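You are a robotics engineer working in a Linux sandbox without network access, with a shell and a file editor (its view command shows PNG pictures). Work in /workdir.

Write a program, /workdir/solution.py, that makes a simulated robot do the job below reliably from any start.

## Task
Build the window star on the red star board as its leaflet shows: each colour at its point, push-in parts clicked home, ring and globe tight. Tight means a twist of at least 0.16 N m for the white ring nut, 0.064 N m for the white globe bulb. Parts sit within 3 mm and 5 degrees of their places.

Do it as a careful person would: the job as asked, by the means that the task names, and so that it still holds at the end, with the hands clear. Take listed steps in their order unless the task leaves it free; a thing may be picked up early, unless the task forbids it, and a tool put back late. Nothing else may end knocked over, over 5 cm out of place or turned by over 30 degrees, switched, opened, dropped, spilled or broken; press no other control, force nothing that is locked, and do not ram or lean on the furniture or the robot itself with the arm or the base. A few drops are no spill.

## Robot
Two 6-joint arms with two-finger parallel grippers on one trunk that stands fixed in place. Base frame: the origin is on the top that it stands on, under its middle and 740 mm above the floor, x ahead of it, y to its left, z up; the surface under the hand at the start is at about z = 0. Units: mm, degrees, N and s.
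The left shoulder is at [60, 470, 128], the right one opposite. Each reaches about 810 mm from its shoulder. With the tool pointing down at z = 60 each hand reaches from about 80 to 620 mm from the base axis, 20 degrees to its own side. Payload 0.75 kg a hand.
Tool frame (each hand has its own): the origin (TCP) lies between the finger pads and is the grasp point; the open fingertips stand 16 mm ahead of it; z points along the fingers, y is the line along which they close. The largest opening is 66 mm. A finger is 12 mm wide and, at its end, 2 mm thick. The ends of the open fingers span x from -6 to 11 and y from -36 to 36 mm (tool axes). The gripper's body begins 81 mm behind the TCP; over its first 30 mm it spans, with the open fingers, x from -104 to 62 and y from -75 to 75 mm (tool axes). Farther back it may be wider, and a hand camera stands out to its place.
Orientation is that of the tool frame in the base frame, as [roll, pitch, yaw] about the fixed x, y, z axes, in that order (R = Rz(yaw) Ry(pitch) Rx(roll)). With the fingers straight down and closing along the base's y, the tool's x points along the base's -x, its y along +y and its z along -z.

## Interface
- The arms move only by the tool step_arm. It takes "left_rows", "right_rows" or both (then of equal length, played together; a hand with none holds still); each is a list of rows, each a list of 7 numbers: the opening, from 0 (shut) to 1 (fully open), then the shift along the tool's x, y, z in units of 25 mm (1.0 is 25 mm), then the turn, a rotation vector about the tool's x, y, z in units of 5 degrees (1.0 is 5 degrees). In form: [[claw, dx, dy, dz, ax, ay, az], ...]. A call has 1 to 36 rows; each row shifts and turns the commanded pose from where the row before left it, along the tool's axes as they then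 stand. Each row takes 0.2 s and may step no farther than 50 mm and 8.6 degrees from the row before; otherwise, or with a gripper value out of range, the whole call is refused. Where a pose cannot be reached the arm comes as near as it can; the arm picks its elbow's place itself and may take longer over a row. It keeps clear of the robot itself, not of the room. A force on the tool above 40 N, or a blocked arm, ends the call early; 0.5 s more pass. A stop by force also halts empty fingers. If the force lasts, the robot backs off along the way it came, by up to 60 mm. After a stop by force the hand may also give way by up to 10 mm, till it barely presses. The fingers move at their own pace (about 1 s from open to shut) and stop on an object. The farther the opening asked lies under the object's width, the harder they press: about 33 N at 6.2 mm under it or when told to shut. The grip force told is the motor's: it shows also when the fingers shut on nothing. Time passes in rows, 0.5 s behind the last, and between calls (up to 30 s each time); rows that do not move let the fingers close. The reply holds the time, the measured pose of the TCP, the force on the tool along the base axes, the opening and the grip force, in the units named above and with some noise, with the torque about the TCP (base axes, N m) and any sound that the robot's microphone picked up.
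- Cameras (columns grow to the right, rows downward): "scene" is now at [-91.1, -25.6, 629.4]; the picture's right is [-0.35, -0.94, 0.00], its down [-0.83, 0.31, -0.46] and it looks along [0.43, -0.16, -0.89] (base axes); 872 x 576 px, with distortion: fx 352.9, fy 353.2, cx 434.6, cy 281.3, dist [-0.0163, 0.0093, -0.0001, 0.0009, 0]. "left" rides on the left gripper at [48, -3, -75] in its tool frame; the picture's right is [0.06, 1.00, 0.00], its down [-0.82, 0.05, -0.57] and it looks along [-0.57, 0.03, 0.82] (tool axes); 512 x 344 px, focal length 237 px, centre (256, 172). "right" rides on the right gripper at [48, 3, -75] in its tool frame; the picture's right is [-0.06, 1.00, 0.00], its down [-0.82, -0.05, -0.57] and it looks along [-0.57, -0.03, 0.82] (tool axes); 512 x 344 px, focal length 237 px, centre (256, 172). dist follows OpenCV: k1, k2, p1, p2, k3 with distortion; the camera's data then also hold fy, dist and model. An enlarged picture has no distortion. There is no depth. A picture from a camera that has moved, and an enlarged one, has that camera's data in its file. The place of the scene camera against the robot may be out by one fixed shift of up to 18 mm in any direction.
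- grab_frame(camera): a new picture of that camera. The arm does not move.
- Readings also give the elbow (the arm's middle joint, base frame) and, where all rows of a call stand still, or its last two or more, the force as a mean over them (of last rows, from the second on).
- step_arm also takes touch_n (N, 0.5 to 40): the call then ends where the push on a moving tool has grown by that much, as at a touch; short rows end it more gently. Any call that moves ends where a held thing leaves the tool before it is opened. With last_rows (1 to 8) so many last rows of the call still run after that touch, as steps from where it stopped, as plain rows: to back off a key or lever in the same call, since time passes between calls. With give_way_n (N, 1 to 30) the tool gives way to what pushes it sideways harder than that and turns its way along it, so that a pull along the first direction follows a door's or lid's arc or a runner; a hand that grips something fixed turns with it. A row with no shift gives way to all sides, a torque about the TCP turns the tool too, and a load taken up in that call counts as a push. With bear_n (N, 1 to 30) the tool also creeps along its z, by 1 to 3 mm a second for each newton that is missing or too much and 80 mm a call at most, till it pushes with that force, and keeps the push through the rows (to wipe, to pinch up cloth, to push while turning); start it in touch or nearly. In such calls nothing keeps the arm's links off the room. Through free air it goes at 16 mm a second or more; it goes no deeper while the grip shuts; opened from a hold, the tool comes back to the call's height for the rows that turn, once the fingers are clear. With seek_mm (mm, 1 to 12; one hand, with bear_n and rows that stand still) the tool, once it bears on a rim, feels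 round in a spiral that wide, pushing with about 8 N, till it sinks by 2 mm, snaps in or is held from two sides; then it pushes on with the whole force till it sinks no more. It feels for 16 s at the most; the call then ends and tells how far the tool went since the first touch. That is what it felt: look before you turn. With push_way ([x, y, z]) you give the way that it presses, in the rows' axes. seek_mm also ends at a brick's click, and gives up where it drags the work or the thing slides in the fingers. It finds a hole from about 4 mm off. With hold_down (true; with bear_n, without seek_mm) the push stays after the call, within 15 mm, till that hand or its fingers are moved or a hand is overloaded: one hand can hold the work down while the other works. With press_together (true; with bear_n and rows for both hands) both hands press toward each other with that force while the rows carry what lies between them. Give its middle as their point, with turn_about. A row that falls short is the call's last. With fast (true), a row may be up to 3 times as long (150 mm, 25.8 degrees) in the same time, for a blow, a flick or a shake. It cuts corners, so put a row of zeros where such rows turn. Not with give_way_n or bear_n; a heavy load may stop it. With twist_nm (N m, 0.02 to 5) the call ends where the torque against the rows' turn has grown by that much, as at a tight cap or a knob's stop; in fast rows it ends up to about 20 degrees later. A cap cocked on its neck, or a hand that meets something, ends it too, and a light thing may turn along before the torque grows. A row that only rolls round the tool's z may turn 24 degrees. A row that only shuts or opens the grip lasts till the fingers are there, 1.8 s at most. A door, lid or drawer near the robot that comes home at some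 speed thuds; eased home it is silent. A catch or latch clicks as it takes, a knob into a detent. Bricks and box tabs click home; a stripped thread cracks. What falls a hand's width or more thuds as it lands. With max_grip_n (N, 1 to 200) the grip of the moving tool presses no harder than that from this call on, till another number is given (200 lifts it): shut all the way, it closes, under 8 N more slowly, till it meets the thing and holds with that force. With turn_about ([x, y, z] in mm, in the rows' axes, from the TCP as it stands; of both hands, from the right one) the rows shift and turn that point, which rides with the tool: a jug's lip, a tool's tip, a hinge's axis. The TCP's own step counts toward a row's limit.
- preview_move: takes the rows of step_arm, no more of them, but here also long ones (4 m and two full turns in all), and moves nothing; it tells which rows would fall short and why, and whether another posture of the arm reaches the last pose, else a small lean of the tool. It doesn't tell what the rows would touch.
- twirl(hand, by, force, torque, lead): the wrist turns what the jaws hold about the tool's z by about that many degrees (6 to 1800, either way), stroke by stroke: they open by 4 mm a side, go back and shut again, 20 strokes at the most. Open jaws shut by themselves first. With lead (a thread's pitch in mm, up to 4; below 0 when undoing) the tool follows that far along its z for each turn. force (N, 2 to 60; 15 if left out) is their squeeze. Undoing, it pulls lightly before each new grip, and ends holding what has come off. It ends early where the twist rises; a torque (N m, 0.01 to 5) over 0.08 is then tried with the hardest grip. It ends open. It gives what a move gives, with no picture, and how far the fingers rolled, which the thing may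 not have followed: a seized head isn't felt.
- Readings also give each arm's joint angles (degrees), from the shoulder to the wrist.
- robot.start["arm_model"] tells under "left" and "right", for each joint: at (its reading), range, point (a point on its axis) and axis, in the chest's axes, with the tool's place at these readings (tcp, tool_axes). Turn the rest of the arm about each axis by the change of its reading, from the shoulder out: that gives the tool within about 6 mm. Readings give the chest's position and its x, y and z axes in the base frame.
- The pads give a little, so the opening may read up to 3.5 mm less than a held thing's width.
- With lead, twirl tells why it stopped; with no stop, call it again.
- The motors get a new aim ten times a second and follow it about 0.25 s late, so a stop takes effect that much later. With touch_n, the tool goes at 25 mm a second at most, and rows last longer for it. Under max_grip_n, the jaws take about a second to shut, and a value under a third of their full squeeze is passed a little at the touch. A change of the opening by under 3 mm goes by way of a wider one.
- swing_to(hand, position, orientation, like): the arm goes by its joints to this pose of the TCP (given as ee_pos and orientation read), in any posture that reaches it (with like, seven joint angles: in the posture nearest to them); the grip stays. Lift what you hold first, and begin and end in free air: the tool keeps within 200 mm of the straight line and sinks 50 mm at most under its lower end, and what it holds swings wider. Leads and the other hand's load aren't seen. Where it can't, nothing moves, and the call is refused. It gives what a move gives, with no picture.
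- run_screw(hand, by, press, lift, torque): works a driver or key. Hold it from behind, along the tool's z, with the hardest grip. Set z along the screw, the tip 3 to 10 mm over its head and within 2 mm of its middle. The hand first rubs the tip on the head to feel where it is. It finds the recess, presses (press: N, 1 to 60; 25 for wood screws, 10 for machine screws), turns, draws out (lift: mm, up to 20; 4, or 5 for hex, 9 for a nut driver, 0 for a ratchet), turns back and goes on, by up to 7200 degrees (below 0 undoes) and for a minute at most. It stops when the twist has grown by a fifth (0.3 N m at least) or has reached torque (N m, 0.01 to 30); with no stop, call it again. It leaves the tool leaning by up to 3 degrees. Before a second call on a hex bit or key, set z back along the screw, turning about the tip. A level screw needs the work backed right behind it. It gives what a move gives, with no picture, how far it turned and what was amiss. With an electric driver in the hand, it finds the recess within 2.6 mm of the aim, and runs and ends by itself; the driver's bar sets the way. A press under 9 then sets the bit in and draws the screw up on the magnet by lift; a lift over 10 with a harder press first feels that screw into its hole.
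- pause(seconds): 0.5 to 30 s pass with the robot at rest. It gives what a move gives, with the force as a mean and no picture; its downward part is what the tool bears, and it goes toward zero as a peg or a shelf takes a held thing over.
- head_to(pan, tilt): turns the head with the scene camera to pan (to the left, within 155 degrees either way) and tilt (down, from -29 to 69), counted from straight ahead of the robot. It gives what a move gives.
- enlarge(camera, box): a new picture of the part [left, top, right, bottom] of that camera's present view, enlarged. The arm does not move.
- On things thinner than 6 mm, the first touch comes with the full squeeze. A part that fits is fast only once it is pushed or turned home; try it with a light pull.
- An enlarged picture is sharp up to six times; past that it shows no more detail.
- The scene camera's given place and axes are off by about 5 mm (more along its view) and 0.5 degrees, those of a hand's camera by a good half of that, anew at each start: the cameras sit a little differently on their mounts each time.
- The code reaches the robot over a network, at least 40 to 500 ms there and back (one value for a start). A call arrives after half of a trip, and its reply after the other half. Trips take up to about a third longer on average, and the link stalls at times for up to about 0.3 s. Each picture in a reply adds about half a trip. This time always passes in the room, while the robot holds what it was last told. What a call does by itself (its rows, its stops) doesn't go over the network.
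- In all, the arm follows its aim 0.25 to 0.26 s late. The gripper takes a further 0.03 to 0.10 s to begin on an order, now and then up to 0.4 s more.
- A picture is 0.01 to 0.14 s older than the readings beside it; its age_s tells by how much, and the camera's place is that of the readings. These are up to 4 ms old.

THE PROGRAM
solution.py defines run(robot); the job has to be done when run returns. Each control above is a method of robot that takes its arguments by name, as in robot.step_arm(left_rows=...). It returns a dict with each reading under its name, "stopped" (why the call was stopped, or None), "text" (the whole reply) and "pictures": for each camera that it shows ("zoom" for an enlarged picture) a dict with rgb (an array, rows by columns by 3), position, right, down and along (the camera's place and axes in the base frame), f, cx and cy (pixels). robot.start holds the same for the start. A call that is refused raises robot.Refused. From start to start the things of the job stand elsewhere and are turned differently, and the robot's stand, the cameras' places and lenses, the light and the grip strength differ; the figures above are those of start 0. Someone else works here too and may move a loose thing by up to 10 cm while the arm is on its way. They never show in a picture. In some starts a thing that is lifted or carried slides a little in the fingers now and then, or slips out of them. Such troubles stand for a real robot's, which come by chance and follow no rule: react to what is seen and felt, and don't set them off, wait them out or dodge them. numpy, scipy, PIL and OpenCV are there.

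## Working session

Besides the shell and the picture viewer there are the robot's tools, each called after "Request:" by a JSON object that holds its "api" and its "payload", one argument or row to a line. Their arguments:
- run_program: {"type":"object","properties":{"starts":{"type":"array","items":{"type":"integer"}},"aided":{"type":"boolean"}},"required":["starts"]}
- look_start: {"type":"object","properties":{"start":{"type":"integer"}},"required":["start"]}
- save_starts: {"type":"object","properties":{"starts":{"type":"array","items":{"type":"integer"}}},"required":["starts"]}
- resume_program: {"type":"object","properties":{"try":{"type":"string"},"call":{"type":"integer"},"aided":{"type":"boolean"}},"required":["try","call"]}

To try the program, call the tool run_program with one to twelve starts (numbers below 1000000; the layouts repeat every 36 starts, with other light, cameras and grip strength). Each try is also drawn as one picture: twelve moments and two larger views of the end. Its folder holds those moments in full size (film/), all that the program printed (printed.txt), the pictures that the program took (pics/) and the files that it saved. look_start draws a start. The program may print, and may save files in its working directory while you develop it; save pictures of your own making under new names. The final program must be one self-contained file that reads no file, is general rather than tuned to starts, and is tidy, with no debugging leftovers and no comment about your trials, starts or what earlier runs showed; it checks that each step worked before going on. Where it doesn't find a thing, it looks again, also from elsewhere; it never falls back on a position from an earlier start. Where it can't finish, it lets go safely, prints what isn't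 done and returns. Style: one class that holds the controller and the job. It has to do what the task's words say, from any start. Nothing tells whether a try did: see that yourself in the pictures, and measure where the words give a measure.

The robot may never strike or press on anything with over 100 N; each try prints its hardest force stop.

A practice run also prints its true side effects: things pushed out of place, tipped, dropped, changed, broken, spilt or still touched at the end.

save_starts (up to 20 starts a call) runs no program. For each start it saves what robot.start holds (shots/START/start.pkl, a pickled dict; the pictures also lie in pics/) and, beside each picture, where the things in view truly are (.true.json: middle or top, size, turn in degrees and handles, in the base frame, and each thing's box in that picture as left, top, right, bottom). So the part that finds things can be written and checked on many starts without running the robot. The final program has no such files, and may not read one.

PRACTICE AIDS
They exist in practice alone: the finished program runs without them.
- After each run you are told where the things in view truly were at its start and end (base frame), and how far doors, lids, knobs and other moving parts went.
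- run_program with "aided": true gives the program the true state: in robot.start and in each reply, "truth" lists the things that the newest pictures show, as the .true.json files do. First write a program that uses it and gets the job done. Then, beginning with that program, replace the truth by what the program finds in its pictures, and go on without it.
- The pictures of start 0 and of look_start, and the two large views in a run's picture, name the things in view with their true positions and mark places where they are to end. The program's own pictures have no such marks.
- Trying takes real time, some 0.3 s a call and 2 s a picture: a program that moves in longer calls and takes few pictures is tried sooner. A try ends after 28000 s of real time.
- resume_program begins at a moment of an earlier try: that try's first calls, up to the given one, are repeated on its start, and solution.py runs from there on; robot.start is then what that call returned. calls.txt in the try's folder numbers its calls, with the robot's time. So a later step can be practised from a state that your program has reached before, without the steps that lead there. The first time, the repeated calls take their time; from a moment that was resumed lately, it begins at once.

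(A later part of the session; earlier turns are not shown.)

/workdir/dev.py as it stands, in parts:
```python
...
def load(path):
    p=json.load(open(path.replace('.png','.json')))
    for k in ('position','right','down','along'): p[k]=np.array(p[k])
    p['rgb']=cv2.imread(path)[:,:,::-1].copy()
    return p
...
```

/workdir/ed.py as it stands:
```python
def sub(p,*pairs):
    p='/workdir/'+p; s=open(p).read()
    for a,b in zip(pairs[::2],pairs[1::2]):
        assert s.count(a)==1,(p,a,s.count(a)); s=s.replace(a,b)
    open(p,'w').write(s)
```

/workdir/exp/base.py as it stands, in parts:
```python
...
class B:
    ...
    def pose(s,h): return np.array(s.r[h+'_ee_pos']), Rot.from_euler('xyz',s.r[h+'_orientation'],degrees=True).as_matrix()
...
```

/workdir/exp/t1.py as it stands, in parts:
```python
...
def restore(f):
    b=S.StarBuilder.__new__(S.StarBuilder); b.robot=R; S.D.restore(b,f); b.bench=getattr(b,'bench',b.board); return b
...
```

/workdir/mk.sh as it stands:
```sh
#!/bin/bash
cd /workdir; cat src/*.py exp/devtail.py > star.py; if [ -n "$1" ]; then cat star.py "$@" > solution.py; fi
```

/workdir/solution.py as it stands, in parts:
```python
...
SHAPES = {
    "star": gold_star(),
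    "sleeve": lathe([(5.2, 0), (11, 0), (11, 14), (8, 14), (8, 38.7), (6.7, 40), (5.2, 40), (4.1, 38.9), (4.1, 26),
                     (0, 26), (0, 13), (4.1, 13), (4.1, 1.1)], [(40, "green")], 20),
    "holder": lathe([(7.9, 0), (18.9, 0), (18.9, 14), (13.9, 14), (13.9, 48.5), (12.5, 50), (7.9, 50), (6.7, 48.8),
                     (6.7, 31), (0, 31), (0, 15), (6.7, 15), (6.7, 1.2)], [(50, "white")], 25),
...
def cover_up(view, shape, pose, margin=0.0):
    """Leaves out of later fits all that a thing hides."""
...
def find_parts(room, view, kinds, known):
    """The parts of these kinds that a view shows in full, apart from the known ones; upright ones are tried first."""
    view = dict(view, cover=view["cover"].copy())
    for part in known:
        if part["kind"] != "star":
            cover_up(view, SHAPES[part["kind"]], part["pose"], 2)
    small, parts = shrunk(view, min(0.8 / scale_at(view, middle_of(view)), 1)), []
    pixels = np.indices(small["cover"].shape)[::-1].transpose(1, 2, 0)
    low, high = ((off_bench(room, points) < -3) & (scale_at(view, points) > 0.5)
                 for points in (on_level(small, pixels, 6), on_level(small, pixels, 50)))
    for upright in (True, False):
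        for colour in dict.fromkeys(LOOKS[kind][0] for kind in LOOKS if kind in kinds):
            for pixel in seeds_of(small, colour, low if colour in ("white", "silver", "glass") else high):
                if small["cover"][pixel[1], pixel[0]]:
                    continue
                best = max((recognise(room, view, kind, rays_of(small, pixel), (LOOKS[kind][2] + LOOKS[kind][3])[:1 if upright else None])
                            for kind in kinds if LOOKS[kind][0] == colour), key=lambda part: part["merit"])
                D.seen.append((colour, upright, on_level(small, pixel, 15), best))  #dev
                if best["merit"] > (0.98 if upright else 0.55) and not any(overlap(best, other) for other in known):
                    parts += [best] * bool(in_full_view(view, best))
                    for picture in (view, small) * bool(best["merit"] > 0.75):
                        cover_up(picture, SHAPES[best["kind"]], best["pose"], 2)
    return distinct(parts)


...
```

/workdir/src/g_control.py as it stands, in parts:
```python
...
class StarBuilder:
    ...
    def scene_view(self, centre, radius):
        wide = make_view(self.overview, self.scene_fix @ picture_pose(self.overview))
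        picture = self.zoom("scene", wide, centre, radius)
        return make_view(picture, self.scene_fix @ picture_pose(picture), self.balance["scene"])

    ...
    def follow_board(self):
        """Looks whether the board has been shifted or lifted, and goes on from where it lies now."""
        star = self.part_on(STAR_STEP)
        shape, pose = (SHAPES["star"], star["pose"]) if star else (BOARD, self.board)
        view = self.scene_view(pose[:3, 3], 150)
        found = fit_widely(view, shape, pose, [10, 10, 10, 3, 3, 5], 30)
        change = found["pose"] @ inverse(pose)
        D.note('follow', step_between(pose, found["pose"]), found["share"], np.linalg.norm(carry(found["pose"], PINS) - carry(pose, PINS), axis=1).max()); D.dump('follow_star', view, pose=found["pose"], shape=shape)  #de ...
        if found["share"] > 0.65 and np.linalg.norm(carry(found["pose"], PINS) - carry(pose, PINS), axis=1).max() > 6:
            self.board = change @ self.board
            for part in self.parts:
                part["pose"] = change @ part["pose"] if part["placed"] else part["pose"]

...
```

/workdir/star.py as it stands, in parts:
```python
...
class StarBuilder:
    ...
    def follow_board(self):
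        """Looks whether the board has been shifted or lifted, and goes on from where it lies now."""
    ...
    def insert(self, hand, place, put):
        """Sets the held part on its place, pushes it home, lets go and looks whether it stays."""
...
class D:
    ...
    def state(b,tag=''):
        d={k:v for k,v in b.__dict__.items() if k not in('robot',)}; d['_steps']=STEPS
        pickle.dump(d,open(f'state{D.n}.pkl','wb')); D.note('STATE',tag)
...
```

```bash
cd /workdir && cp -r src src_027 && cat ed.py && python - <<'E'
from ed import sub
sub('src/g_control.py','''        view = self.scene_view(pose[:3, 3], 150)
        found = fit_widely''','''        view = self.scene_view(pose[:3, 3], 150)
        for part in self.parts:
            if part is not star and part["kind"] != "star":
                cover_up(view, SHAPES[part["kind"]], part["pose"], 2)
        found = fit_widely''')
sub('src/g_control.py','''            if part is not star and part["kind"] != "star":''','''            if part["kind"] != "star":''')
E
cat > final.sh <<'E'
#!/bin/bash
cd /workdir; cat src/*.py | grep -v '#dev$' > solution.py; python -m py_compile solution.py && wc solution.py; grep -n 'D\.' solution.py | grep -v 'BOARD\.' | head
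E
chmod +x final.sh; ./final.sh; ls runs/027_start*/*follow* ; cat dev.py | head -60; cat exp/t1.py; cat exp/plan1.py
```

```text
def sub(p,*pairs):
    p='/workdir/'+p; s=open(p).read()
    for a,b in zip(pairs[::2],pairs[1::2]):
        assert s.count(a)==1,(p,a,s.count(a)); s=s.replace(a,b)
    open(p,'w').write(s)
  2065  13024 105915 solution.py
runs/027_start19/v0695_follow_star.pkl
runs/027_start20/v0195_follow_star.pkl
runs/027_start23/v0601_follow_star.pkl
runs/027_start23/v0606_follow_star.pkl
runs/027_start23/v0611_follow_star.pkl
runs/027_start23/v0638_follow_star.pkl
runs/027_start23/v0665_follow_star.pkl
runs/027_start23/v0692_follow_star.pkl
runs/027_start23/v0704_follow_star.pkl
runs/027_start23/v0723_follow_star.pkl
runs/027_start27/v0707_follow_star.pkl
runs/027_start29/v0185_follow_star.pkl
import json, pickle, numpy as np, cv2, glob, os
from scipy.spatial.transform import Rotation as Rot
np.set_printoptions(precision=2, suppress=True, linewidth=170)
def load(path):
    p=json.load(open(path.replace('.png','.json')))
    for k in ('position','right','down','along'): p[k]=np.array(p[k])
    p['rgb']=cv2.imread(path)[:,:,::-1].copy()
    return p
def camR(p): return np.array([p['right'],p['down'],p['along']]).T
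def onplane(p,uv,z):
    uv=np.atleast_2d(uv).astype(float)
    d=np.c_[(uv[:,0]-p['cx'])/p['f'],(uv[:,1]-p['cy'])/p.get('fy',p['f']),np.ones(len(uv))]@camR(p).T
    return p['position']+d*((z-p['position'][2])/d[:,2])[:,None]
def proj(p,X):
    c=(np.atleast_2d(X)-p['position'])@camR(p)
    return np.c_[c[:,0]/c[:,2]*p['f']+p['cx'],c[:,1]/c[:,2]*p.get('fy',p['f'])+p['cy']]
def save(name,rgb): cv2.imwrite(f'/workdir/tmp/{name}.png',np.ascontiguousarray(rgb[:,:,::-1]) if rgb.ndim==3 else rgb)
def grid(ims,cols,w=None):
    if w: ims=[cv2.resize(i,(w,int(i.shape[0]*w/i.shape[1])),interpolation=cv2.INTER_AREA) for i in ims]
    h=max(i.shape[0] for i in ims); ww=max(i.shape[1] for i in ims)
    out=np.zeros((h*((len(ims)+cols-1)//cols),ww*cols,3),np.uint8)
    for k,i in enumerate(ims):
        if i.ndim==2: i=np.dstack([i]*3)
        out[k//cols*h:k//cols*h+i.shape[0],k%cols*ww:k%cols*ww+i.shape[1]]=i
    return out
def overlay(view,items,zoom=1,box=None):
    import star as S
    im=np.clip(view['rgb'],0,255).astype(np.uint8); o=np.zeros(2)
    if box is not None:
        c=np.round(S.project(view,box[0])).astype(int); h=int(box[1]*view['f']/np.linalg.norm(view['pose'][:3,3]-box[0]))
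        im=cv2.copyMakeBorder(im,2000,2000,2000,2000,0)[c[1]-h+2000:c[1]+h+2000,c[0]-h+2000:c[0]+h+2000]; o=c-h; zoom=box[2]/(2*h)
        if im.shape[0]!=2*h or im.shape[1]!=2*h: return np.zeros((box[2],box[2],3),np.uint8)
    im=cv2.resize(im,None,fx=zoom,fy=zoom,interpolation=cv2.INTER_CUBIC)
    for it in items:
        sh,pose=it[:2]; col=it[2] if len(it)>2 else (255,0,255)
        P,T,N,C=S.outline(sh,S.carry(S.inverse(pose),view['pose'][:3,3])); P=S.carry(pose,P)
        if view.get('cover') is not None and len(P): k=S.sample(view['cover'],S.project(view,P))==0; P=P[k]; C=C[k]
        for uv,c in zip((S.project(view,P)-o+.5)*zoom-.5,C):
            if abs(uv).max()<5000: cv2.circle(im,tuple(int(v*16) for v in uv),14,(0,255,255) if c=='inner' else col,-1,cv2.LINE_AA,4)
    return im
def kindof(name):
    w=name.split()
    return {'globe':'globe','push-in':w[0]}.get(w[1],w[-1])
def calls(run):
    out=[]
    with open(f'/workdir/runs/{run}/calls.pkl','rb') as f:
        while True:
            try: out.append(pickle.load(f))
            except EOFError: return out
def plot(series,w=420,h=300,lim=None,line=False,title=''):
    im=np.full((h,w,3),255,np.uint8); A=np.concatenate(series)
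    lo,hi=(A.min(0),A.max(0)) if lim is None else map(np.array,lim)
    f=lambda p:((np.array(p)-lo)/(hi-lo)*[w-20,-(h-20)]+[10,h-10]).astype(int)
    cv2.line(im,tuple(f([lo[0],0])),tuple(f([hi[0],0])),(200,200,200)); cv2.line(im,tuple(f([0,lo[1]])),tuple(f([0,hi[1]])),(200,200,200))
    for k,s in enumerate(series):
        c=[(220,0,0),(0,0,220),(0,150,0),(200,120,0),(150,0,150),(0,150,150)][k%6]
        if line: cv2.polylines(im,[f(s).astype(np.int32)],False,c,1,cv2.LINE_AA)
        for p in f(s): cv2.circle(im,tuple(p),1,c,-1)
    cv2.putText(im,f'{title} x {lo[0]:.1f}..{hi[0]:.1f} y {lo[1]:.1f}..{hi[1]:.1f}',(5,14),0,.45,(0,0,0),1,cv2.LINE_AA); cv2.rectangle(im,(0,0),(w-1,h-1),(0,0,0))
    return im
import sys; sys.path.insert(0,'/workdir')
from dev import *
import star as S, time
S.D.note=lambda *a:None
class R: start={}
def restore(f):
    b=S.StarBuilder.__new__(S.StarBuilder); b.robot=R; S.D.restore(b,f); b.bench=getattr(b,'bench',b.board); return b
if __name__=='__main__':
  for spec in sys.argv[1:]:
    run,n,kind=spec.split(':'); b=restore(f"runs/{run.replace('.','_start')}/state{n}.pkl"); b.failed=[]
    place=[p for p in S.STEPS if p['kind']==kind and not b.done(p)][0]; t=time.time()
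    try:
        p=b.choose(place); print(spec,p['part']['kind'],p['hand'],round(p['cost'],1),'width',p['hold']['width'],p['hold']['opening'],'tilt',S.angle_between((p['part']['pose']@p['grip'])[:3,2],-S.Z),round(time.time()-t,1))
    except S.Trouble as e: print(spec,e,round(time.time()-t,1))
import sys,time,os; sys.path[:0]=['/workdir']; os.chdir('/workdir/tmp')
from dev import *
import star as S, collections
class R: pass
for s in sys.argv[1:]:
    f=f'/workdir/data/p{s}.pkl'
    d=survey(s)
    if not os.path.exists(f):
        room=dict(board=d['board'],deck=23); P=[]
        for i,v in enumerate(d['views']):
            sure=[p for p in P if p['merit']>.88]; need=collections.Counter(q['kind'] for q in S.STEPS)-collections.Counter(q['kind'] for q in sure)
            P=S.distinct(P+S.find_parts(room,v,[k for k in need if (k=='star')==(i==0)],sure))
        pickle.dump(P,open(f,'wb'))
    P=pickle.load(open(f,'rb')); r=R(); r.start=pickle.load(open(f'/workdir/shots/{s}/start.pkl','rb')); b=S.StarBuilder(r); b.board=d['board']
    need=collections.Counter(q['kind'] for q in S.STEPS)
    for p in P:
        need[p['kind']]-=1
        if need[p['kind']]>=0 or p['merit']>.88: b.parts.append(p)
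    off=d['board'][:3,3]-[373.3,-84.7,0]
    for a in b.arms.values(): a['errors'][9:12]=off
    b.arms['right']['wall']=S.carry(b.board,(-350,S.WALL,0))[1]
    out=[]; T=time.time()
    for place in S.STEPS:
        for k in range(4):
            if not b.loose(place['kind']): out.append('NO '+place['kind']); break
            t=time.time()
            try: plan=b.choose(place)
            except S.Trouble as e: out.append(f"FAIL {place['kind']}"); break
            part=plan['part']; tl=[round(S.angle_between(a[:3,2],-S.Z)) for a in (-part['pose'],part['pose']@plan['grip'],plan['put'])]
            if plan['cost']>6 or plan['hand']=='left': out.append(f"{part['kind']}{plan['hold']['opening']}:{plan['hand'][0]}{plan['cost']:.0f}{tl}{'>' if plan['rest'] is not None else ''}({time.time()-t:.0f}s)")
            if plan['rest'] is None: part.update(placed=True,place=place,pose=plan['goal']); break
            part['pose']=plan['rest']
    print(s,f'{time.time()-T:.0f}s',' '.join(out),flush=True)
```

```bash
cd /workdir && ./mk.sh && cat > exp/t2.py <<'E'
import sys; sys.path.insert(0,'/workdir'); sys.path.insert(0,'/workdir/exp')
from t1 import *
import re
for f in sorted(glob.glob('runs/02[5-7]_start*/v*follow_star.pkl')):
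    d=pickle.load(open(f,'rb')); n=int(re.findall(r'v(\d+)',f)[0]); r=os.path.dirname(f)
    st=max((int(re.findall(r'state(\d+)',s)[0]) for s in glob.glob(r+'/state*.pkl') if int(re.findall(r'state(\d+)',s)[0])<=n),default=None)
    if st is None: continue
    b=restore(f'{r}/state{st}.pkl')
    v=d['view']; v['rgb']=cv2.imdecode(v['rgb'],1).astype(np.float32); v['cover']=np.zeros(v['rgb'].shape[:2],np.uint8)
    b.scene_view=lambda *a:v
    S.D.note=lambda *a:print(f[5:],*a); S.D.dump=lambda *a,**k:None
    b.follow_board()
E
python exp/t2.py; sed -i "s/b.board=d\['board'\]$/b.board=b.bench=d['board']/" exp/plan1.py; ls data | head -50; sed -n 60,120p dev.py
```

```text
026_start52/v0182_follow_star.pkl follow [-0.13 -0.72  0.25 -0.02  0.04 -0.27] 0.9401270576687907 1.0914613003745097
027_start19/v0695_follow_star.pkl follow [ 0.57 -1.05 -0.34 -0.03 -0.45 -1.04] 0.8046920023987354 2.4325276085253065
027_start20/v0195_follow_star.pkl follow [ 0.11  0.26  0.66  0.04 -0.18 -0.25] 0.9184642134300783 0.894552041174657
027_start23/v0601_follow_star.pkl follow [ 1.64 -0.89 -0.52  0.08 -0.49 -0.51] 0.8660664761814508 2.5106896265012573
027_start23/v0606_follow_star.pkl follow [ 1.62 -0.89 -0.48  0.08 -0.48 -0.51] 0.8684985530925111 2.490427069351247
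027_start23/v0611_follow_star.pkl follow [ 1.58 -0.88 -0.44  0.08 -0.47 -0.51] 0.861351514167873 2.4425252841850544
027_start23/v0638_follow_star.pkl follow [ 1.58 -0.89 -0.43  0.09 -0.47 -0.51] 0.8652405988233631 2.4449552750910213
027_start23/v0665_follow_star.pkl follow [ 1.66 -0.89 -0.53  0.07 -0.49 -0.52] 0.864066771666881 2.533354638432922
027_start23/v0692_follow_star.pkl follow [ 1.71 -0.9  -0.61  0.06 -0.49 -0.51] 0.8571303902161209 2.5918354085614754
027_start23/v0704_follow_star.pkl follow [ 1.62 -0.88 -0.49  0.09 -0.49 -0.5 ] 0.8682888586392921 2.469289186231442
027_start23/v0723_follow_star.pkl follow [ 1.6  -0.89 -0.48  0.08 -0.49 -0.51] 0.8649531209927718 2.462539585398373
027_start27/v0707_follow_star.pkl follow [ 0.28 -0.55 -0.05  0.   -0.39 -0.85] 0.7897312297937351 1.700822304044493
027_start29/v0185_follow_star.pkl follow [-0.33  0.11  0.83  0.03 -0.16 -0.02] 0.9105225909656997 1.085729076288498
p0.pkl
p1.pkl
p10.pkl
p11.pkl
p2.pkl
p3.pkl
p4.pkl
p5.pkl
p6.pkl
p7.pkl
p8.pkl
p9.pkl
s0.pkl
s1.pkl
s10.pkl
s11.pkl
s2.pkl
s3.pkl
s4.pkl
s5.pkl
s6.pkl
s7.pkl
s8.pkl
s9.pkl
    return im
def ortho(view,c,half,z,res=2,step=20):
    import star as S
    hx,hy=(half,half) if np.isscalar(half) else half
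    xs=c[0]+hx-(np.arange(int(2*hx*res))+.5)/res; ys=c[1]+hy-(np.arange(int(2*hy*res))+.5)/res
    P=np.stack(np.broadcast_arrays(xs[:,None],ys[None],z),-1)
    im=np.clip(255*(S.sample(view['rgb'],S.project(view,P))/220)**.7,0,255).astype(np.uint8)
    for x in range(-1000,1000,step):
        for y in range(-1000,1000,step):
            cv2.circle(im,(int((hy-y)*res),int((hx-x)*res)),2 if x%100==0 and y%100==0 else 1,(255,0,255) if x and y else (0,255,255),-1)
    return im
def dumps(run,pat='*',half=36,px=400,cols=4,name='a',maxn=20):
    import star as S
    ims=[]
    for f in sorted(sum([glob.glob(f'/workdir/runs/{run}/v{p}.pkl') for p in pat.split()],[]))[:maxn]:
        d=undump(f); k=f[:-4].split('_')[-1]; d['view']['rgb']=255*(d['view']['rgb']/230)**.7
        im=overlay(d['view'],[(d.get('shape') or S.SHAPES[k],d['pose'])],box=(d['pose'][:3,3],half if k!='star' else 130,px)); im=cv2.resize(im,(px,px))
        cv2.putText(im,f.split('start')[-1][:-4],(3,14),0,.5,(255,255,0),1,cv2.LINE_AA); ims.append(im)
    save(name,grid(ims,cols))
def undump(f):
    d=pickle.load(open(f,'rb')); v=d['view']
    if v['rgb'].ndim<3:
        v['rgb']=cv2.imdecode(v['rgb'],1)
        if v['cover'] is not None: v['cover']=cv2.imdecode(v['cover'],0)
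    if v['cover'] is None: v['cover']=np.zeros(v['rgb'].shape[:2],np.uint8)
    v['rgb']=v['rgb'].astype(np.float32); return d
def survey(s):
    d=pickle.load(open(f'/workdir/data/s{s}.pkl','rb'))
    for v in d['views']: v['rgb']=cv2.imdecode(v['rgb'],1).astype(np.float32); v['cover']=np.zeros(v['rgb'].shape[:2],np.uint8)
    for t in d['truth']: t['kind']=kindof(t['name']); t['p']=(d['board']@np.r_[np.array(t['centre'])-[373.3,-84.7,0],1])[:3]
    return d
def bestview(d,p):
    import star as S
    return min(d['views'][1:],key=lambda v:(np.abs(S.project(v,p)-[436,288])/[436,288]).max())
def multi(specs,half=40,px=300,cols=5,name='a',prior=False):
    import star as S
    ims=[]
    for spec in specs.split():
        run,pat=spec.split(':'); run=run.replace('.','_start')
        for f in sorted(glob.glob(f'/workdir/runs/{run}/v{pat}*.pkl')):
            d=undump(f); k=f[:-4].split('_')[-1]; d['view']['rgb']=255*(d['view']['rgb']/230)**.7
            if k=='tile': continue
            sh=d.get('shape') or S.SHAPES[k]
            im=overlay(d['view'],[(sh,d['pose'])]+([(sh,d['prior'],(0,255,0))] if prior and 'prior' in d else []),box=(d['pose'][:3,3],half if k!='star' else 130,px)); im=cv2.resize(im,(px,px))
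            cv2.putText(im,f.split('start')[-1][:-4],(3,14),0,.5,(255,255,0),1,cv2.LINE_AA); ims.append(im)
    save(name,grid(ims,cols))
```

```bash
cd /workdir && ./mk.sh exp/none.py
```

```text
(no output)
```

Request:
{"api": "run_program", "payload": {
  "starts": [59,64,75,88,85,87,42,47,56,60,63,41],
  "aided": true
}}

```text
start 59: the program ran to its end; ended at 987 s after 777 calls; force stops 0; side effects: none; picture: runs/029_start59/film.png
truly, at the start (base frame, mm): gold star middle [404.0, 210.0, 19.0], turned -90.0 degrees; silver reflector cup middle [185.0, -523.0, 7.0], turned -22.0 degrees; silver reflector cup middle [507.0, -555.0, 7.0], turned -31.0 degrees; silver reflector cup middle [416.0, -336.0, 18.0], turned -120.0 degrees; silver reflector cup middle [197.0, -378.0, 7.0], turned -117.0 degrees; silver reflector cup middle [458.0, -430.0, 18.0], turned 103.0 degrees; glass fuse middle [242.0, 189.0, 14.0], turned 37.0 degrees; white lamp holder middle [272.0, -569.0, 25.0], turned 19.0 degrees; white ring nut middle [275.0, -423.0, 17.0], turned -73.0 degrees; white globe bulb middle [302.0, -505.0, 41.0], turned 60.0 degrees; green lamp sleeve middle [177.0, -210.0, 20.0], turned -15.0 degrees; yellow push-in bulb middle [400.0, -565.0, 27.0], turned 75.0 degrees; green lamp sleeve middle [371.0, -523.0, 31.0], turned -166.0 degrees; red push-in bulb middle [240.0, -134.0, 38.0], turned -46.0 degrees; green lamp sleeve middle [219.0, -436.0, 20.0], turned 70.0 degrees; blue push-in bulb middle [334.0, -450.0, 38.0], turned -70.0 degrees
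truly, at the end (base frame, mm): gold star middle [378.0, -74.0, 45.0], turned -19.0 degrees; silver reflector cup middle [395.0, -153.0, 48.0], turned 110.0 degrees; silver reflector cup middle [315.0, -126.0, 48.0], turned -104.0 degrees; silver reflector cup middle [445.0, -87.0, 48.0], turned -144.0 degrees; silver reflector cup middle [316.0, -41.0, 48.0], turned 140.0 degrees; silver reflector cup middle [397.0, -16.0, 48.0], turned 176.0 degrees; white lamp holder middle [373.0, -85.0, 48.0], turned 2.0 degrees; white ring nut middle [373.0, -85.0, 59.0], turned -44.0 degrees; white globe bulb middle [373.0, -85.0, 87.0], turned -84.0 degrees; green lamp sleeve middle [397.0, -17.0, 43.0], turned -28.0 degrees; yellow push-in bulb middle [445.0, -86.0, 78.0], turned -94.0 degrees; green lamp sleeve middle [314.0, -126.0, 43.0], turned -95.0 degrees; red push-in bulb middle [397.0, -17.0, 78.0], turned -57.0 degrees; green lamp sleeve middle [394.0, -154.0, 43.0], turned 69.0 degrees; blue push-in bulb middle [316.0, -41.0, 78.0], turned -56.0 degrees; green lamp sleeve middle [445.0, -86.0, 43.0], turned 27.0 degrees

start 64: the program ran to its end; ended at 1400 s after 897 calls; force stops 0; side effects: none; picture: runs/029_start64/film.png
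truly, at the start (base frame, mm): gold star middle [404.0, 210.0, 19.0], turned -90.0 degrees; silver reflector cup middle [196.0, 2.0, 7.0], turned -152.0 degrees; silver reflector cup middle [194.0, -481.0, 7.0], turned -4.0 degrees; silver reflector cup middle [174.0, -154.0, 7.0], turned -58.0 degrees; silver reflector cup middle [243.0, -291.0, 18.0], turned -86.0 degrees; silver reflector cup middle [270.0, -459.0, 18.0], turned 121.0 degrees; glass fuse middle [264.0, 180.0, 14.0], turned -156.0 degrees; white lamp holder middle [185.0, -395.0, 25.0], turned 15.0 degrees; white ring nut middle [406.0, -409.0, 17.0], turned 19.0 degrees; white globe bulb middle [459.0, -264.0, 41.0], turned 172.0 degrees; green lamp sleeve middle [244.0, -170.0, 31.0], turned 5.0 degrees; yellow push-in bulb middle [344.0, -251.0, 38.0], turned 63.0 degrees; green lamp sleeve middle [333.0, -418.0, 31.0], turned 84.0 degrees; red push-in bulb middle [202.0, -76.0, 27.0], turned -94.0 degrees; green lamp sleeve middle [418.0, -574.0, 20.0], turned -114.0 degrees; blue push-in bulb middle [388.0, -499.0, 38.0], turned 6.0 degrees
truly, at the end (base frame, mm): gold star middle [384.0, -86.0, 45.0], turned -91.0 degrees; silver reflector cup middle [445.0, -85.0, 48.0], turned 123.0 degrees; silver reflector cup middle [395.0, -153.0, 48.0], turned 107.0 degrees; silver reflector cup middle [396.0, -16.0, 48.0], turned -59.0 degrees; silver reflector cup middle [316.0, -42.0, 48.0], turned 8.0 degrees; silver reflector cup middle [315.0, -127.0, 48.0], turned 144.0 degrees; white lamp holder middle [373.0, -85.0, 48.0], turned 107.0 degrees; white ring nut middle [373.0, -85.0, 59.0], turned 23.0 degrees; white globe bulb middle [373.0, -85.0, 87.0], turned 0.0 degrees; green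 lamp sleeve middle [445.0, -86.0, 43.0], turned -20.0 degrees; yellow push-in bulb middle [445.0, -86.0, 78.0], turned 63.0 degrees; green lamp sleeve middle [396.0, -17.0, 43.0], turned 83.0 degrees; red push-in bulb middle [396.0, -17.0, 78.0], turned -106.0 degrees; green lamp sleeve middle [394.0, -154.0, 43.0], turned -129.0 degrees; blue push-in bulb middle [315.0, -42.0, 78.0], turned 56.0 degrees; green lamp sleeve middle [315.0, -42.0, 43.0], turned 127.0 degrees

start 75: the program ran to its end; ended at 1427 s after 860 calls; force stops 0; side effects: none; picture: runs/029_start75/film.png
truly, at the start (base frame, mm): gold star middle [404.0, 210.0, 19.0], turned -90.0 degrees; silver reflector cup middle [230.0, -522.0, 14.0], turned -166.0 degrees; silver reflector cup middle [211.0, -191.0, 7.0], turned 142.0 degrees; silver reflector cup middle [309.0, -526.0, 18.0], turned 26.0 degrees; silver reflector cup middle [209.0, -322.0, 7.0], turned -77.0 degrees; silver reflector cup middle [299.0, -430.0, 18.0], turned 8.0 degrees; glass fuse middle [213.0, 25.0, 3.0], turned 44.0 degrees; white lamp holder middle [335.0, -365.0, 36.0], turned -29.0 degrees; white ring nut middle [109.0, -299.0, 6.0], turned 102.0 degrees; white globe bulb middle [508.0, -422.0, 41.0], turned 75.0 degrees; green lamp sleeve middle [393.0, -332.0, 31.0], turned 118.0 degrees; yellow push-in bulb middle [268.0, -374.0, 38.0], turned -119.0 degrees; green lamp sleeve middle [327.0, -289.0, 31.0], turned -173.0 degrees; red push-in bulb middle [495.0, -512.0, 38.0], turned -153.0 degrees; green lamp sleeve middle [217.0, -252.0, 20.0], turned -58.0 degrees; blue push-in bulb middle [430.0, -241.0, 38.0], turned 79.0 degrees
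truly, at the end (base frame, mm): gold star middle [376.0, -96.0, 45.0], turned -164.0 degrees; silver reflector cup middle [395.0, -154.0, 48.0], turned 137.0 degrees; silver reflector cup middle [445.0, -85.0, 48.0], turned -62.0 degrees; silver reflector cup middle [315.0, -126.0, 48.0], turned 73.0 degrees; silver reflector cup middle [397.0, -17.0, 48.0], turned 142.0 degrees; silver reflector cup middle [316.0, -42.0, 48.0], turned 179.0 degrees; white lamp holder middle [373.0, -85.0, 48.0], turned -9.0 degrees; white ring nut middle [373.0, -85.0, 59.0], turned -23.0 degrees; white globe bulb middle [373.0, -85.0, 87.0], turned -58.0 degrees; green lamp sleeve middle [314.0, -126.0, 43.0], turned 154.0 degrees; yellow push-in bulb middle [445.0, -86.0, 78.0], turned -105.0 degrees; green lamp sleeve middle [445.0, -86.0, 43.0], turned -175.0 degrees; red push-in bulb middle [396.0, -17.0, 78.0], turned -164.0 degrees; green lamp sleeve middle [315.0, -42.0, 43.0], turned -58.0 degrees; blue push-in bulb middle [315.0, -42.0, 78.0], turned 102.0 degrees; green lamp sleeve middle [396.0, -17.0, 43.0], turned 135.0 degrees

start 88: the program ran to its end; ended at 1126 s after 880 calls; force stops 0; side effects: none; picture: runs/029_start88/film.png
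truly, at the start (base frame, mm): gold star middle [371.0, 189.0, 19.0], turned 0.0 degrees; silver reflector cup middle [404.0, -244.0, 18.0], turned -111.0 degrees; silver reflector cup middle [403.0, -308.0, 18.0], turned 52.0 degrees; silver reflector cup middle [253.0, -510.0, 18.0], turned -1.0 degrees; silver reflector cup middle [337.0, -256.0, 18.0], turned 124.0 degrees; silver reflector cup middle [386.0, -555.0, 7.0], turned 162.0 degrees; glass fuse middle [194.0, 13.0, 3.0], turned 62.0 degrees; white lamp holder middle [311.0, -525.0, 36.0], turned -17.0 degrees; white ring nut middle [151.0, -128.0, 6.0], turned -144.0 degrees; white globe bulb middle [196.0, -494.0, 30.0], turned 164.0 degrees; green lamp sleeve middle [197.0, -294.0, 20.0], turned -128.0 degrees; yellow push-in bulb middle [362.0, -364.0, 38.0], turned 153.0 degrees; green lamp sleeve middle [462.0, -325.0, 31.0], turned -134.0 degrees; red push-in bulb middle [469.0, -373.0, 38.0], turned 168.0 degrees; green lamp sleeve middle [452.0, -419.0, 31.0], turned 20.0 degrees; blue push-in bulb middle [467.0, -511.0, 38.0], turned 11.0 degrees
truly, at the end (base frame, mm): gold star middle [363.0, -91.0, 45.0], turned 125.0 degrees; silver reflector cup middle [446.0, -86.0, 48.0], turned -147.0 degrees; silver reflector cup middle [316.0, -41.0, 48.0], turned 174.0 degrees; silver reflector cup middle [314.0, -126.0, 48.0], turned 44.0 degrees; silver reflector cup middle [397.0, -17.0, 48.0], turned 159.0 degrees; silver reflector cup middle [394.0, -153.0, 48.0], turned -162.0 degrees; white lamp holder middle [373.0, -85.0, 48.0], turned 49.0 degrees; white ring nut middle [373.0, -85.0, 59.0], turned 161.0 degrees; white globe bulb middle [373.0, -85.0, 87.0], turned -114.0 degrees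; green lamp sleeve middle [397.0, -17.0, 43.0], turned -154.0 degrees; yellow push-in bulb middle [445.0, -86.0, 78.0], turned 176.0 degrees; green lamp sleeve middle [445.0, -86.0, 43.0], turned -64.0 degrees; red push-in bulb middle [397.0, -17.0, 78.0], turned -128.0 degrees; green lamp sleeve middle [316.0, -42.0, 43.0], turned 20.0 degrees; blue push-in bulb middle [316.0, -42.0, 78.0], turned 70.0 degrees; green lamp sleeve middle [314.0, -126.0, 43.0], turned -68.0 degrees

start 85: the program ran to its end; ended at 1072 s after 812 calls; force stops 0; side effects: none; picture: runs/029_start85/film.png
truly, at the start (base frame, mm): gold star middle [404.0, 210.0, 19.0], turned -90.0 degrees; silver reflector cup middle [284.0, -245.0, 18.0], turned -176.0 degrees; silver reflector cup middle [335.0, -329.0, 18.0], turned -90.0 degrees; silver reflector cup middle [360.0, -447.0, 18.0], turned 89.0 degrees; silver reflector cup middle [273.0, -371.0, 18.0], turned -35.0 degrees; silver reflector cup middle [203.0, -287.0, 7.0], turned -57.0 degrees; glass fuse middle [252.0, -81.0, 14.0], turned 83.0 degrees; white lamp holder middle [328.0, -504.0, 36.0], turned 152.0 degrees; white ring nut middle [403.0, -343.0, 17.0], turned -94.0 degrees; white globe bulb middle [301.0, -568.0, 30.0], turned 108.0 degrees; green lamp sleeve middle [264.0, -312.0, 31.0], turned 26.0 degrees; yellow push-in bulb middle [454.0, -534.0, 38.0], turned 83.0 degrees; green lamp sleeve middle [202.0, -176.0, 20.0], turned -89.0 degrees; red push-in bulb middle [241.0, -233.0, 20.0], turned 94.0 degrees; green lamp sleeve middle [409.0, -263.0, 31.0], turned -170.0 degrees; blue push-in bulb middle [394.0, -546.0, 27.0], turned 132.0 degrees
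truly, at the end (base frame, mm): gold star middle [377.0, -95.0, 45.0], turned -163.0 degrees; silver reflector cup middle [444.0, -86.0, 48.0], turned 180.0 degrees; silver reflector cup middle [396.0, -17.0, 48.0], turned -41.0 degrees; silver reflector cup middle [394.0, -154.0, 48.0], turned -163.0 degrees; silver reflector cup middle [313.0, -126.0, 48.0], turned -24.0 degrees; silver reflector cup middle [316.0, -41.0, 48.0], turned 38.0 degrees; white lamp holder middle [373.0, -85.0, 48.0], turned 173.0 degrees; white ring nut middle [373.0, -85.0, 59.0], turned -64.0 degrees; white globe bulb middle [373.0, -85.0, 87.0], turned 123.0 degrees; green lamp sleeve middle [315.0, -42.0, 43.0], turned 50.0 degrees; yellow push-in bulb middle [445.0, -86.0, 78.0], turned 144.0 degrees; green lamp sleeve middle [396.0, -17.0, 43.0], turned -101.0 degrees; red push-in bulb middle [396.0, -17.0, 78.0], turned 77.0 degrees; green lamp sleeve middle [445.0, -86.0, 43.0], turned -158.0 degrees; blue push-in bulb middle [315.0, -42.0, 78.0], turned -156.0 degrees; green lamp sleeve middle [314.0, -126.0, 43.0], turned -136.0 degrees

start 87: the program ran to its end; ended at 1208 s after 873 calls; force stops 0; side effects: none; picture: runs/029_start87/film.png
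truly, at the start (base frame, mm): gold star middle [404.0, 210.0, 19.0], turned -90.0 degrees; silver reflector cup middle [309.0, -263.0, 18.0], turned 19.0 degrees; silver reflector cup middle [217.0, -519.0, 7.0], turned -140.0 degrees; silver reflector cup middle [206.0, -171.0, 7.0], turned -22.0 degrees; silver reflector cup middle [244.0, -436.0, 18.0], turned 136.0 degrees; silver reflector cup middle [322.0, -325.0, 18.0], turned -147.0 degrees; glass fuse middle [240.0, 145.0, 14.0], turned -143.0 degrees; white lamp holder middle [424.0, -415.0, 36.0], turned 158.0 degrees; white ring nut middle [395.0, -287.0, 17.0], turned -12.0 degrees; white globe bulb middle [347.0, -563.0, 30.0], turned -64.0 degrees; green lamp sleeve middle [191.0, -358.0, 20.0], turned 21.0 degrees; yellow push-in bulb middle [343.0, -428.0, 38.0], turned 135.0 degrees; green lamp sleeve middle [252.0, -246.0, 31.0], turned -78.0 degrees; red push-in bulb middle [454.0, -283.0, 38.0], turned 28.0 degrees; green lamp sleeve middle [181.0, -408.0, 20.0], turned 45.0 degrees; blue push-in bulb middle [230.0, -364.0, 27.0], turned -159.0 degrees
truly, at the end (base frame, mm): gold star middle [376.0, -75.0, 45.0], turned -19.0 degrees; silver reflector cup middle [445.0, -86.0, 48.0], turned 149.0 degrees; silver reflector cup middle [394.0, -154.0, 48.0], turned -32.0 degrees; silver reflector cup middle [396.0, -18.0, 48.0], turned 8.0 degrees; silver reflector cup middle [314.0, -126.0, 48.0], turned 161.0 degrees; silver reflector cup middle [315.0, -41.0, 48.0], turned 153.0 degrees; white lamp holder middle [373.0, -85.0, 48.0], turned -122.0 degrees; white ring nut middle [373.0, -85.0, 59.0], turned -20.0 degrees; white globe bulb middle [373.0, -85.0, 87.0], turned -67.0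 degrees; green lamp sleeve middle [315.0, -42.0, 43.0], turned 80.0 degrees; yellow push-in bulb middle [445.0, -86.0, 78.0], turned 171.0 degrees; green lamp sleeve middle [445.0, -86.0, 43.0], turned -140.0 degrees; red push-in bulb middle [396.0, -17.0, 78.0], turned 52.0 degrees; green lamp sleeve middle [394.0, -154.0, 43.0], turned 116.0 degrees; blue push-in bulb middle [315.0, -42.0, 78.0], turned -124.0 degrees; green lamp sleeve middle [396.0, -17.0, 43.0], turned -157.0 degrees

start 42: the program ran to its end; ended at 1320 s after 883 calls; force stops 0; side effects: none; picture: runs/029_start42/film.png
truly, at the start (base frame, mm): gold star middle [404.0, 210.0, 19.0], turned -90.0 degrees; silver reflector cup middle [418.0, -408.0, 18.0], turned -169.0 degrees; silver reflector cup middle [384.0, -322.0, 18.0], turned -66.0 degrees; silver reflector cup middle [175.0, -366.0, 7.0], turned 122.0 degrees; silver reflector cup middle [283.0, -489.0, 18.0], turned -117.0 degrees; silver reflector cup middle [204.0, -167.0, 7.0], turned -125.0 degrees; glass fuse middle [217.0, -1.0, 3.0], turned 57.0 degrees; white lamp holder middle [365.0, -602.0, 17.0], turned -174.0 degrees; white ring nut middle [424.0, -254.0, 17.0], turned 100.0 degrees; white globe bulb middle [216.0, -292.0, 30.0], turned -143.0 degrees; green lamp sleeve middle [188.0, -426.0, 20.0], turned 31.0 degrees; yellow push-in bulb middle [505.0, -565.0, 27.0], turned 125.0 degrees; green lamp sleeve middle [379.0, -461.0, 31.0], turned 53.0 degrees; red push-in bulb middle [439.0, -351.0, 20.0], turned -136.0 degrees; green lamp sleeve middle [341.0, -246.0, 31.0], turned 172.0 degrees; blue push-in bulb middle [251.0, -367.0, 38.0], turned 173.0 degrees
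truly, at the end (base frame, mm): gold star middle [378.0, -75.0, 45.0], turned -19.0 degrees; silver reflector cup middle [315.0, -41.0, 48.0], turned 143.0 degrees; silver reflector cup middle [445.0, -86.0, 48.0], turned -90.0 degrees; silver reflector cup middle [394.0, -153.0, 48.0], turned 158.0 degrees; silver reflector cup middle [315.0, -127.0, 48.0], turned -76.0 degrees; silver reflector cup middle [397.0, -17.0, 48.0], turned -111.0 degrees; white lamp holder middle [373.0, -85.0, 48.0], turned 55.0 degrees; white ring nut middle [373.0, -85.0, 59.0], turned 107.0 degrees; white globe bulb middle [373.0, -85.0, 87.0], turned -179.0 degrees; green lamp sleeve middle [314.0, -126.0, 43.0], turned 55.0 degrees; yellow push-in bulb middle [445.0, -86.0, 78.0], turned -153.0 degrees; green lamp sleeve middle [315.0, -42.0, 43.0], turned 113.0 degrees; red push-in bulb middle [396.0, -17.0, 78.0], turned 41.0 degrees; green lamp sleeve middle [445.0, -86.0, 43.0], turned 173.0 degrees; blue push-in bulb middle [315.0, -42.0, 78.0], turned -151.0 degrees; green lamp sleeve middle [396.0, -17.0, 43.0], turned 78.0 degrees

start 47: the program ran to its end; ended at 1223 s after 888 calls; force stops 0; side effects: none; picture: runs/029_start47/film.png
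truly, at the start (base frame, mm): gold star middle [404.0, 210.0, 19.0], turned -90.0 degrees; silver reflector cup middle [195.0, -291.0, 7.0], turned 54.0 degrees; silver reflector cup middle [354.0, -292.0, 18.0], turned -84.0 degrees; silver reflector cup middle [282.0, -324.0, 18.0], turned 128.0 degrees; silver reflector cup middle [335.0, -469.0, 18.0], turned -90.0 degrees; silver reflector cup middle [326.0, -238.0, 18.0], turned 11.0 degrees; glass fuse middle [222.0, -39.0, 3.0], turned 121.0 degrees; white lamp holder middle [260.0, -500.0, 36.0], turned 95.0 degrees; white ring nut middle [439.0, -429.0, 17.0], turned -18.0 degrees; white globe bulb middle [353.0, -620.0, 30.0], turned 105.0 degrees; green lamp sleeve middle [221.0, -159.0, 20.0], turned -29.0 degrees; yellow push-in bulb middle [390.0, -367.0, 38.0], turned -33.0 degrees; green lamp sleeve middle [182.0, -96.0, 20.0], turned 64.0 degrees; red push-in bulb middle [452.0, -350.0, 38.0], turned -81.0 degrees; green lamp sleeve middle [208.0, -375.0, 20.0], turned 8.0 degrees; blue push-in bulb middle [217.0, -234.0, 27.0], turned 86.0 degrees
truly, at the end (base frame, mm): gold star middle [376.0, -96.0, 45.0], turned -164.0 degrees; silver reflector cup middle [316.0, -42.0, 48.0], turned 149.0 degrees; silver reflector cup middle [397.0, -17.0, 48.0], turned -36.0 degrees; silver reflector cup middle [314.0, -126.0, 48.0], turned 129.0 degrees; silver reflector cup middle [395.0, -154.0, 48.0], turned 18.0 degrees; silver reflector cup middle [445.0, -86.0, 48.0], turned 143.0 degrees; white lamp holder middle [373.0, -85.0, 48.0], turned 150.0 degrees; white ring nut middle [373.0, -85.0, 59.0], turned -3.0 degrees; white globe bulb middle [373.0, -85.0, 87.0], turned 33.0 degrees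; green lamp sleeve middle [445.0, -86.0, 43.0], turned -54.0 degrees; yellow push-in bulb middle [445.0, -86.0, 78.0], turned -9.0 degrees; green lamp sleeve middle [396.0, -17.0, 43.0], turned 50.0 degrees; red push-in bulb middle [396.0, -17.0, 78.0], turned -45.0 degrees; green lamp sleeve middle [315.0, -42.0, 43.0], turned 43.0 degrees; blue push-in bulb middle [315.0, -42.0, 78.0], turned 98.0 degrees; green lamp sleeve middle [314.0, -126.0, 43.0], turned 121.0 degrees

start 56: the program ran to its end; ended at 1207 s after 874 calls; force stops 0; side effects: none; picture: runs/029_start56/film.png
truly, at the start (base frame, mm): gold star middle [404.0, 210.0, 19.0], turned -90.0 degrees; silver reflector cup middle [230.0, -119.0, 14.0], turned -116.0 degrees; silver reflector cup middle [194.0, -357.0, 7.0], turned -174.0 degrees; silver reflector cup middle [280.0, -545.0, 14.0], turned 36.0 degrees; silver reflector cup middle [508.0, -519.0, 18.0], turned 158.0 degrees; silver reflector cup middle [393.0, -320.0, 18.0], turned 100.0 degrees; glass fuse middle [262.0, -248.0, 14.0], turned -26.0 degrees; white lamp holder middle [262.0, -466.0, 36.0], turned 124.0 degrees; white ring nut middle [334.0, -472.0, 17.0], turned -135.0 degrees; white globe bulb middle [195.0, -461.0, 30.0], turned -144.0 degrees; green lamp sleeve middle [451.0, -302.0, 31.0], turned -9.0 degrees; yellow push-in bulb middle [419.0, -557.0, 27.0], turned 116.0 degrees; green lamp sleeve middle [221.0, -223.0, 20.0], turned -1.0 degrees; red push-in bulb middle [532.0, -421.0, 23.0], turned 77.0 degrees; green lamp sleeve middle [173.0, -87.0, 20.0], turned -35.0 degrees; blue push-in bulb middle [265.0, -310.0, 38.0], turned 95.0 degrees
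truly, at the end (base frame, mm): gold star middle [377.0, -97.0, 45.0], turned -163.0 degrees; silver reflector cup middle [445.0, -86.0, 48.0], turned 59.0 degrees; silver reflector cup middle [316.0, -41.0, 48.0], turned 90.0 degrees; silver reflector cup middle [394.0, -153.0, 48.0], turned 61.0 degrees; silver reflector cup middle [313.0, -126.0, 48.0], turned 49.0 degrees; silver reflector cup middle [397.0, -17.0, 48.0], turned 146.0 degrees; white lamp holder middle [373.0, -85.0, 48.0], turned 169.0 degrees; white ring nut middle [373.0, -85.0, 59.0], turned -118.0 degrees; white globe bulb middle [373.0, -85.0, 87.0], turned -132.0 degrees; green lamp sleeve middle [394.0, -154.0, 43.0], turned 14.0 degrees; yellow push-in bulb middle [445.0, -86.0, 78.0], turned -172.0 degrees; green lamp sleeve middle [315.0, -42.0, 43.0], turned -3.0 degrees; red push-in bulb middle [396.0, -17.0, 78.0], turned 45.0 degrees; green lamp sleeve middle [396.0, -17.0, 43.0], turned -48.0 degrees; blue push-in bulb middle [315.0, -42.0, 78.0], turned 107.0 degrees; green lamp sleeve middle [314.0, -126.0, 43.0], turned -36.0 degrees

start 60: the program ran to its end; ended at 1144 s after 830 calls; force stops 0; side effects: none; picture: runs/029_start60/film.png
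truly, at the start (base frame, mm): gold star middle [404.0, 210.0, 19.0], turned -90.0 degrees; silver reflector cup middle [207.0, -279.0, 7.0], turned -152.0 degrees; silver reflector cup middle [217.0, -427.0, 7.0], turned -34.0 degrees; silver reflector cup middle [422.0, -564.0, 7.0], turned 18.0 degrees; silver reflector cup middle [443.0, -470.0, 18.0], turned 178.0 degrees; silver reflector cup middle [201.0, -139.0, 7.0], turned 10.0 degrees; glass fuse middle [221.0, 82.0, 3.0], turned 112.0 degrees; white lamp holder middle [337.0, -362.0, 36.0], turned 150.0 degrees; white ring nut middle [286.0, -591.0, 6.0], turned 65.0 degrees; white globe bulb middle [198.0, -502.0, 30.0], turned 79.0 degrees; green lamp sleeve middle [188.0, -10.0, 20.0], turned -99.0 degrees; yellow push-in bulb middle [486.0, -554.0, 27.0], turned -152.0 degrees; green lamp sleeve middle [320.0, -486.0, 31.0], turned 42.0 degrees; red push-in bulb middle [447.0, -310.0, 38.0], turned 160.0 degrees; green lamp sleeve middle [180.0, -348.0, 20.0], turned 121.0 degrees; blue push-in bulb middle [403.0, -358.0, 38.0], turned 167.0 degrees
truly, at the end (base frame, mm): gold star middle [377.0, -96.0, 45.0], turned -164.0 degrees; silver reflector cup middle [397.0, -17.0, 48.0], turned -127.0 degrees; silver reflector cup middle [394.0, -153.0, 48.0], turned 63.0 degrees; silver reflector cup middle [314.0, -126.0, 48.0], turned -76.0 degrees; silver reflector cup middle [316.0, -41.0, 48.0], turned -38.0 degrees; silver reflector cup middle [445.0, -86.0, 48.0], turned 118.0 degrees; white lamp holder middle [373.0, -85.0, 48.0], turned 173.0 degrees; white ring nut middle [373.0, -85.0, 59.0], turned 132.0 degrees; white globe bulb middle [373.0, -85.0, 87.0], turned 116.0 degrees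; green lamp sleeve middle [396.0, -17.0, 43.0], turned -124.0 degrees; yellow push-in bulb middle [445.0, -86.0, 78.0], turned -92.0 degrees; green lamp sleeve middle [394.0, -154.0, 43.0], turned 77.0 degrees; red push-in bulb middle [396.0, -17.0, 78.0], turned -175.0 degrees; green lamp sleeve middle [314.0, -126.0, 43.0], turned 120.0 degrees; blue push-in bulb middle [315.0, -42.0, 78.0], turned -121.0 degrees; green lamp sleeve middle [445.0, -86.0, 43.0], turned 177.0 degrees

start 63: the program ran to its end; ended at 1472 s after 915 calls; force stops 0; side effects: none; picture: runs/029_start63/film.png
truly, at the start (base frame, mm): gold star middle [384.0, 147.0, 19.0], turned -2.0 degrees; silver reflector cup middle [228.0, -142.0, 14.0], turned 113.0 degrees; silver reflector cup middle [188.0, -557.0, 7.0], turned -42.0 degrees; silver reflector cup middle [199.0, -214.0, 7.0], turned 33.0 degrees; silver reflector cup middle [436.0, -551.0, 18.0], turned -179.0 degrees; silver reflector cup middle [240.0, -363.0, 18.0], turned 4.0 degrees; glass fuse middle [186.0, -85.0, 3.0], turned -4.0 degrees; white lamp holder middle [468.0, -618.0, 25.0], turned 15.0 degrees; white ring nut middle [340.0, -428.0, 17.0], turned 80.0 degrees; white globe bulb middle [428.0, -472.0, 41.0], turned 94.0 degrees; green lamp sleeve middle [180.0, -289.0, 20.0], turned 159.0 degrees; yellow push-in bulb middle [272.0, -473.0, 38.0], turned -70.0 degrees; green lamp sleeve middle [191.0, -382.0, 20.0], turned 81.0 degrees; red push-in bulb middle [509.0, -509.0, 38.0], turned 99.0 degrees; green lamp sleeve middle [239.0, -308.0, 31.0], turned -119.0 degrees; blue push-in bulb middle [504.0, -567.0, 38.0], turned -17.0 degrees
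truly, at the end (base frame, mm): gold star middle [365.0, -129.0, 45.0], turned 53.0 degrees; silver reflector cup middle [444.0, -137.0, 48.0], turned -64.0 degrees; silver reflector cup middle [393.0, -204.0, 48.0], turned 102.0 degrees; silver reflector cup middle [397.0, -66.0, 48.0], turned 40.0 degrees; silver reflector cup middle [315.0, -176.0, 48.0], turned -96.0 degrees; silver reflector cup middle [316.0, -92.0, 48.0], turned 108.0 degrees; white lamp holder middle [373.0, -135.0, 48.0], turned -3.0 degrees; white ring nut middle [373.0, -135.0, 59.0], turned 85.0 degrees; white globe bulb middle [373.0, -135.0, 87.0], turned -90.0 degrees; green lamp sleeve middle [316.0, -91.0, 43.0], turned 159.0 degrees; yellow push-in bulb middle [445.0, -136.0, 78.0], turned -34.0 degrees; green lamp sleeve middle [314.0, -176.0, 43.0], turned 90.0 degrees; red push-in bulb middle [397.0, -67.0, 78.0], turned 160.0 degrees; green lamp sleeve middle [397.0, -67.0, 43.0], turned -121.0 degrees; blue push-in bulb middle [316.0, -91.0, 78.0], turned 78.0 degrees; green lamp sleeve middle [394.0, -204.0, 43.0], turned 108.0 degrees

start 41: the program ran to its end; ended at 1240 s after 870 calls; force stops 0; side effects: none; picture: runs/029_start41/film.png
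truly, at the start (base frame, mm): gold star middle [368.0, 248.0, 19.0], turned -90.0 degrees; silver reflector cup middle [247.0, -555.0, 7.0], turned -1.0 degrees; silver reflector cup middle [287.0, -469.0, 18.0], turned 51.0 degrees; silver reflector cup middle [335.0, -543.0, 14.0], turned -104.0 degrees; silver reflector cup middle [184.0, -408.0, 7.0], turned -61.0 degrees; silver reflector cup middle [202.0, -314.0, 7.0], turned 78.0 degrees; glass fuse middle [513.0, 99.0, 14.0], turned 75.0 degrees; white lamp holder middle [376.0, -322.0, 36.0], turned 44.0 degrees; white ring nut middle [327.0, -397.0, 17.0], turned -76.0 degrees; white globe bulb middle [356.0, -251.0, 41.0], turned 40.0 degrees; green lamp sleeve middle [283.0, -307.0, 31.0], turned 101.0 degrees; yellow push-in bulb middle [401.0, -545.0, 27.0], turned -74.0 degrees; green lamp sleeve middle [456.0, -274.0, 31.0], turned -102.0 degrees; red push-in bulb middle [187.0, -189.0, 27.0], turned 67.0 degrees; green lamp sleeve middle [202.0, -139.0, 20.0], turned -17.0 degrees; blue push-in bulb middle [532.0, -447.0, 22.0], turned 72.0 degrees
truly, at the end (base frame, mm): gold star middle [364.0, -78.0, 45.0], turned 52.0 degrees; silver reflector cup middle [316.0, -41.0, 48.0], turned 94.0 degrees; silver reflector cup middle [397.0, -17.0, 48.0], turned 158.0 degrees; silver reflector cup middle [314.0, -126.0, 48.0], turned -155.0 degrees; silver reflector cup middle [394.0, -153.0, 48.0], turned 21.0 degrees; silver reflector cup middle [446.0, -86.0, 48.0], turned -151.0 degrees; white lamp holder middle [373.0, -85.0, 48.0], turned 16.0 degrees; white ring nut middle [373.0, -85.0, 59.0], turned -74.0 degrees; white globe bulb middle [373.0, -85.0, 87.0], turned -129.0 degrees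; green lamp sleeve middle [314.0, -126.0, 43.0], turned 124.0 degrees; yellow push-in bulb middle [445.0, -86.0, 78.0], turned -16.0 degrees; green lamp sleeve middle [445.0, -86.0, 43.0], turned -91.0 degrees; red push-in bulb middle [396.0, -17.0, 78.0], turned 54.0 degrees; green lamp sleeve middle [396.0, -17.0, 43.0], turned -30.0 degrees; blue push-in bulb middle [315.0, -42.0, 78.0], turned 27.0 degrees; green lamp sleeve middle [394.0, -154.0, 43.0], turned 126.0 degrees
```

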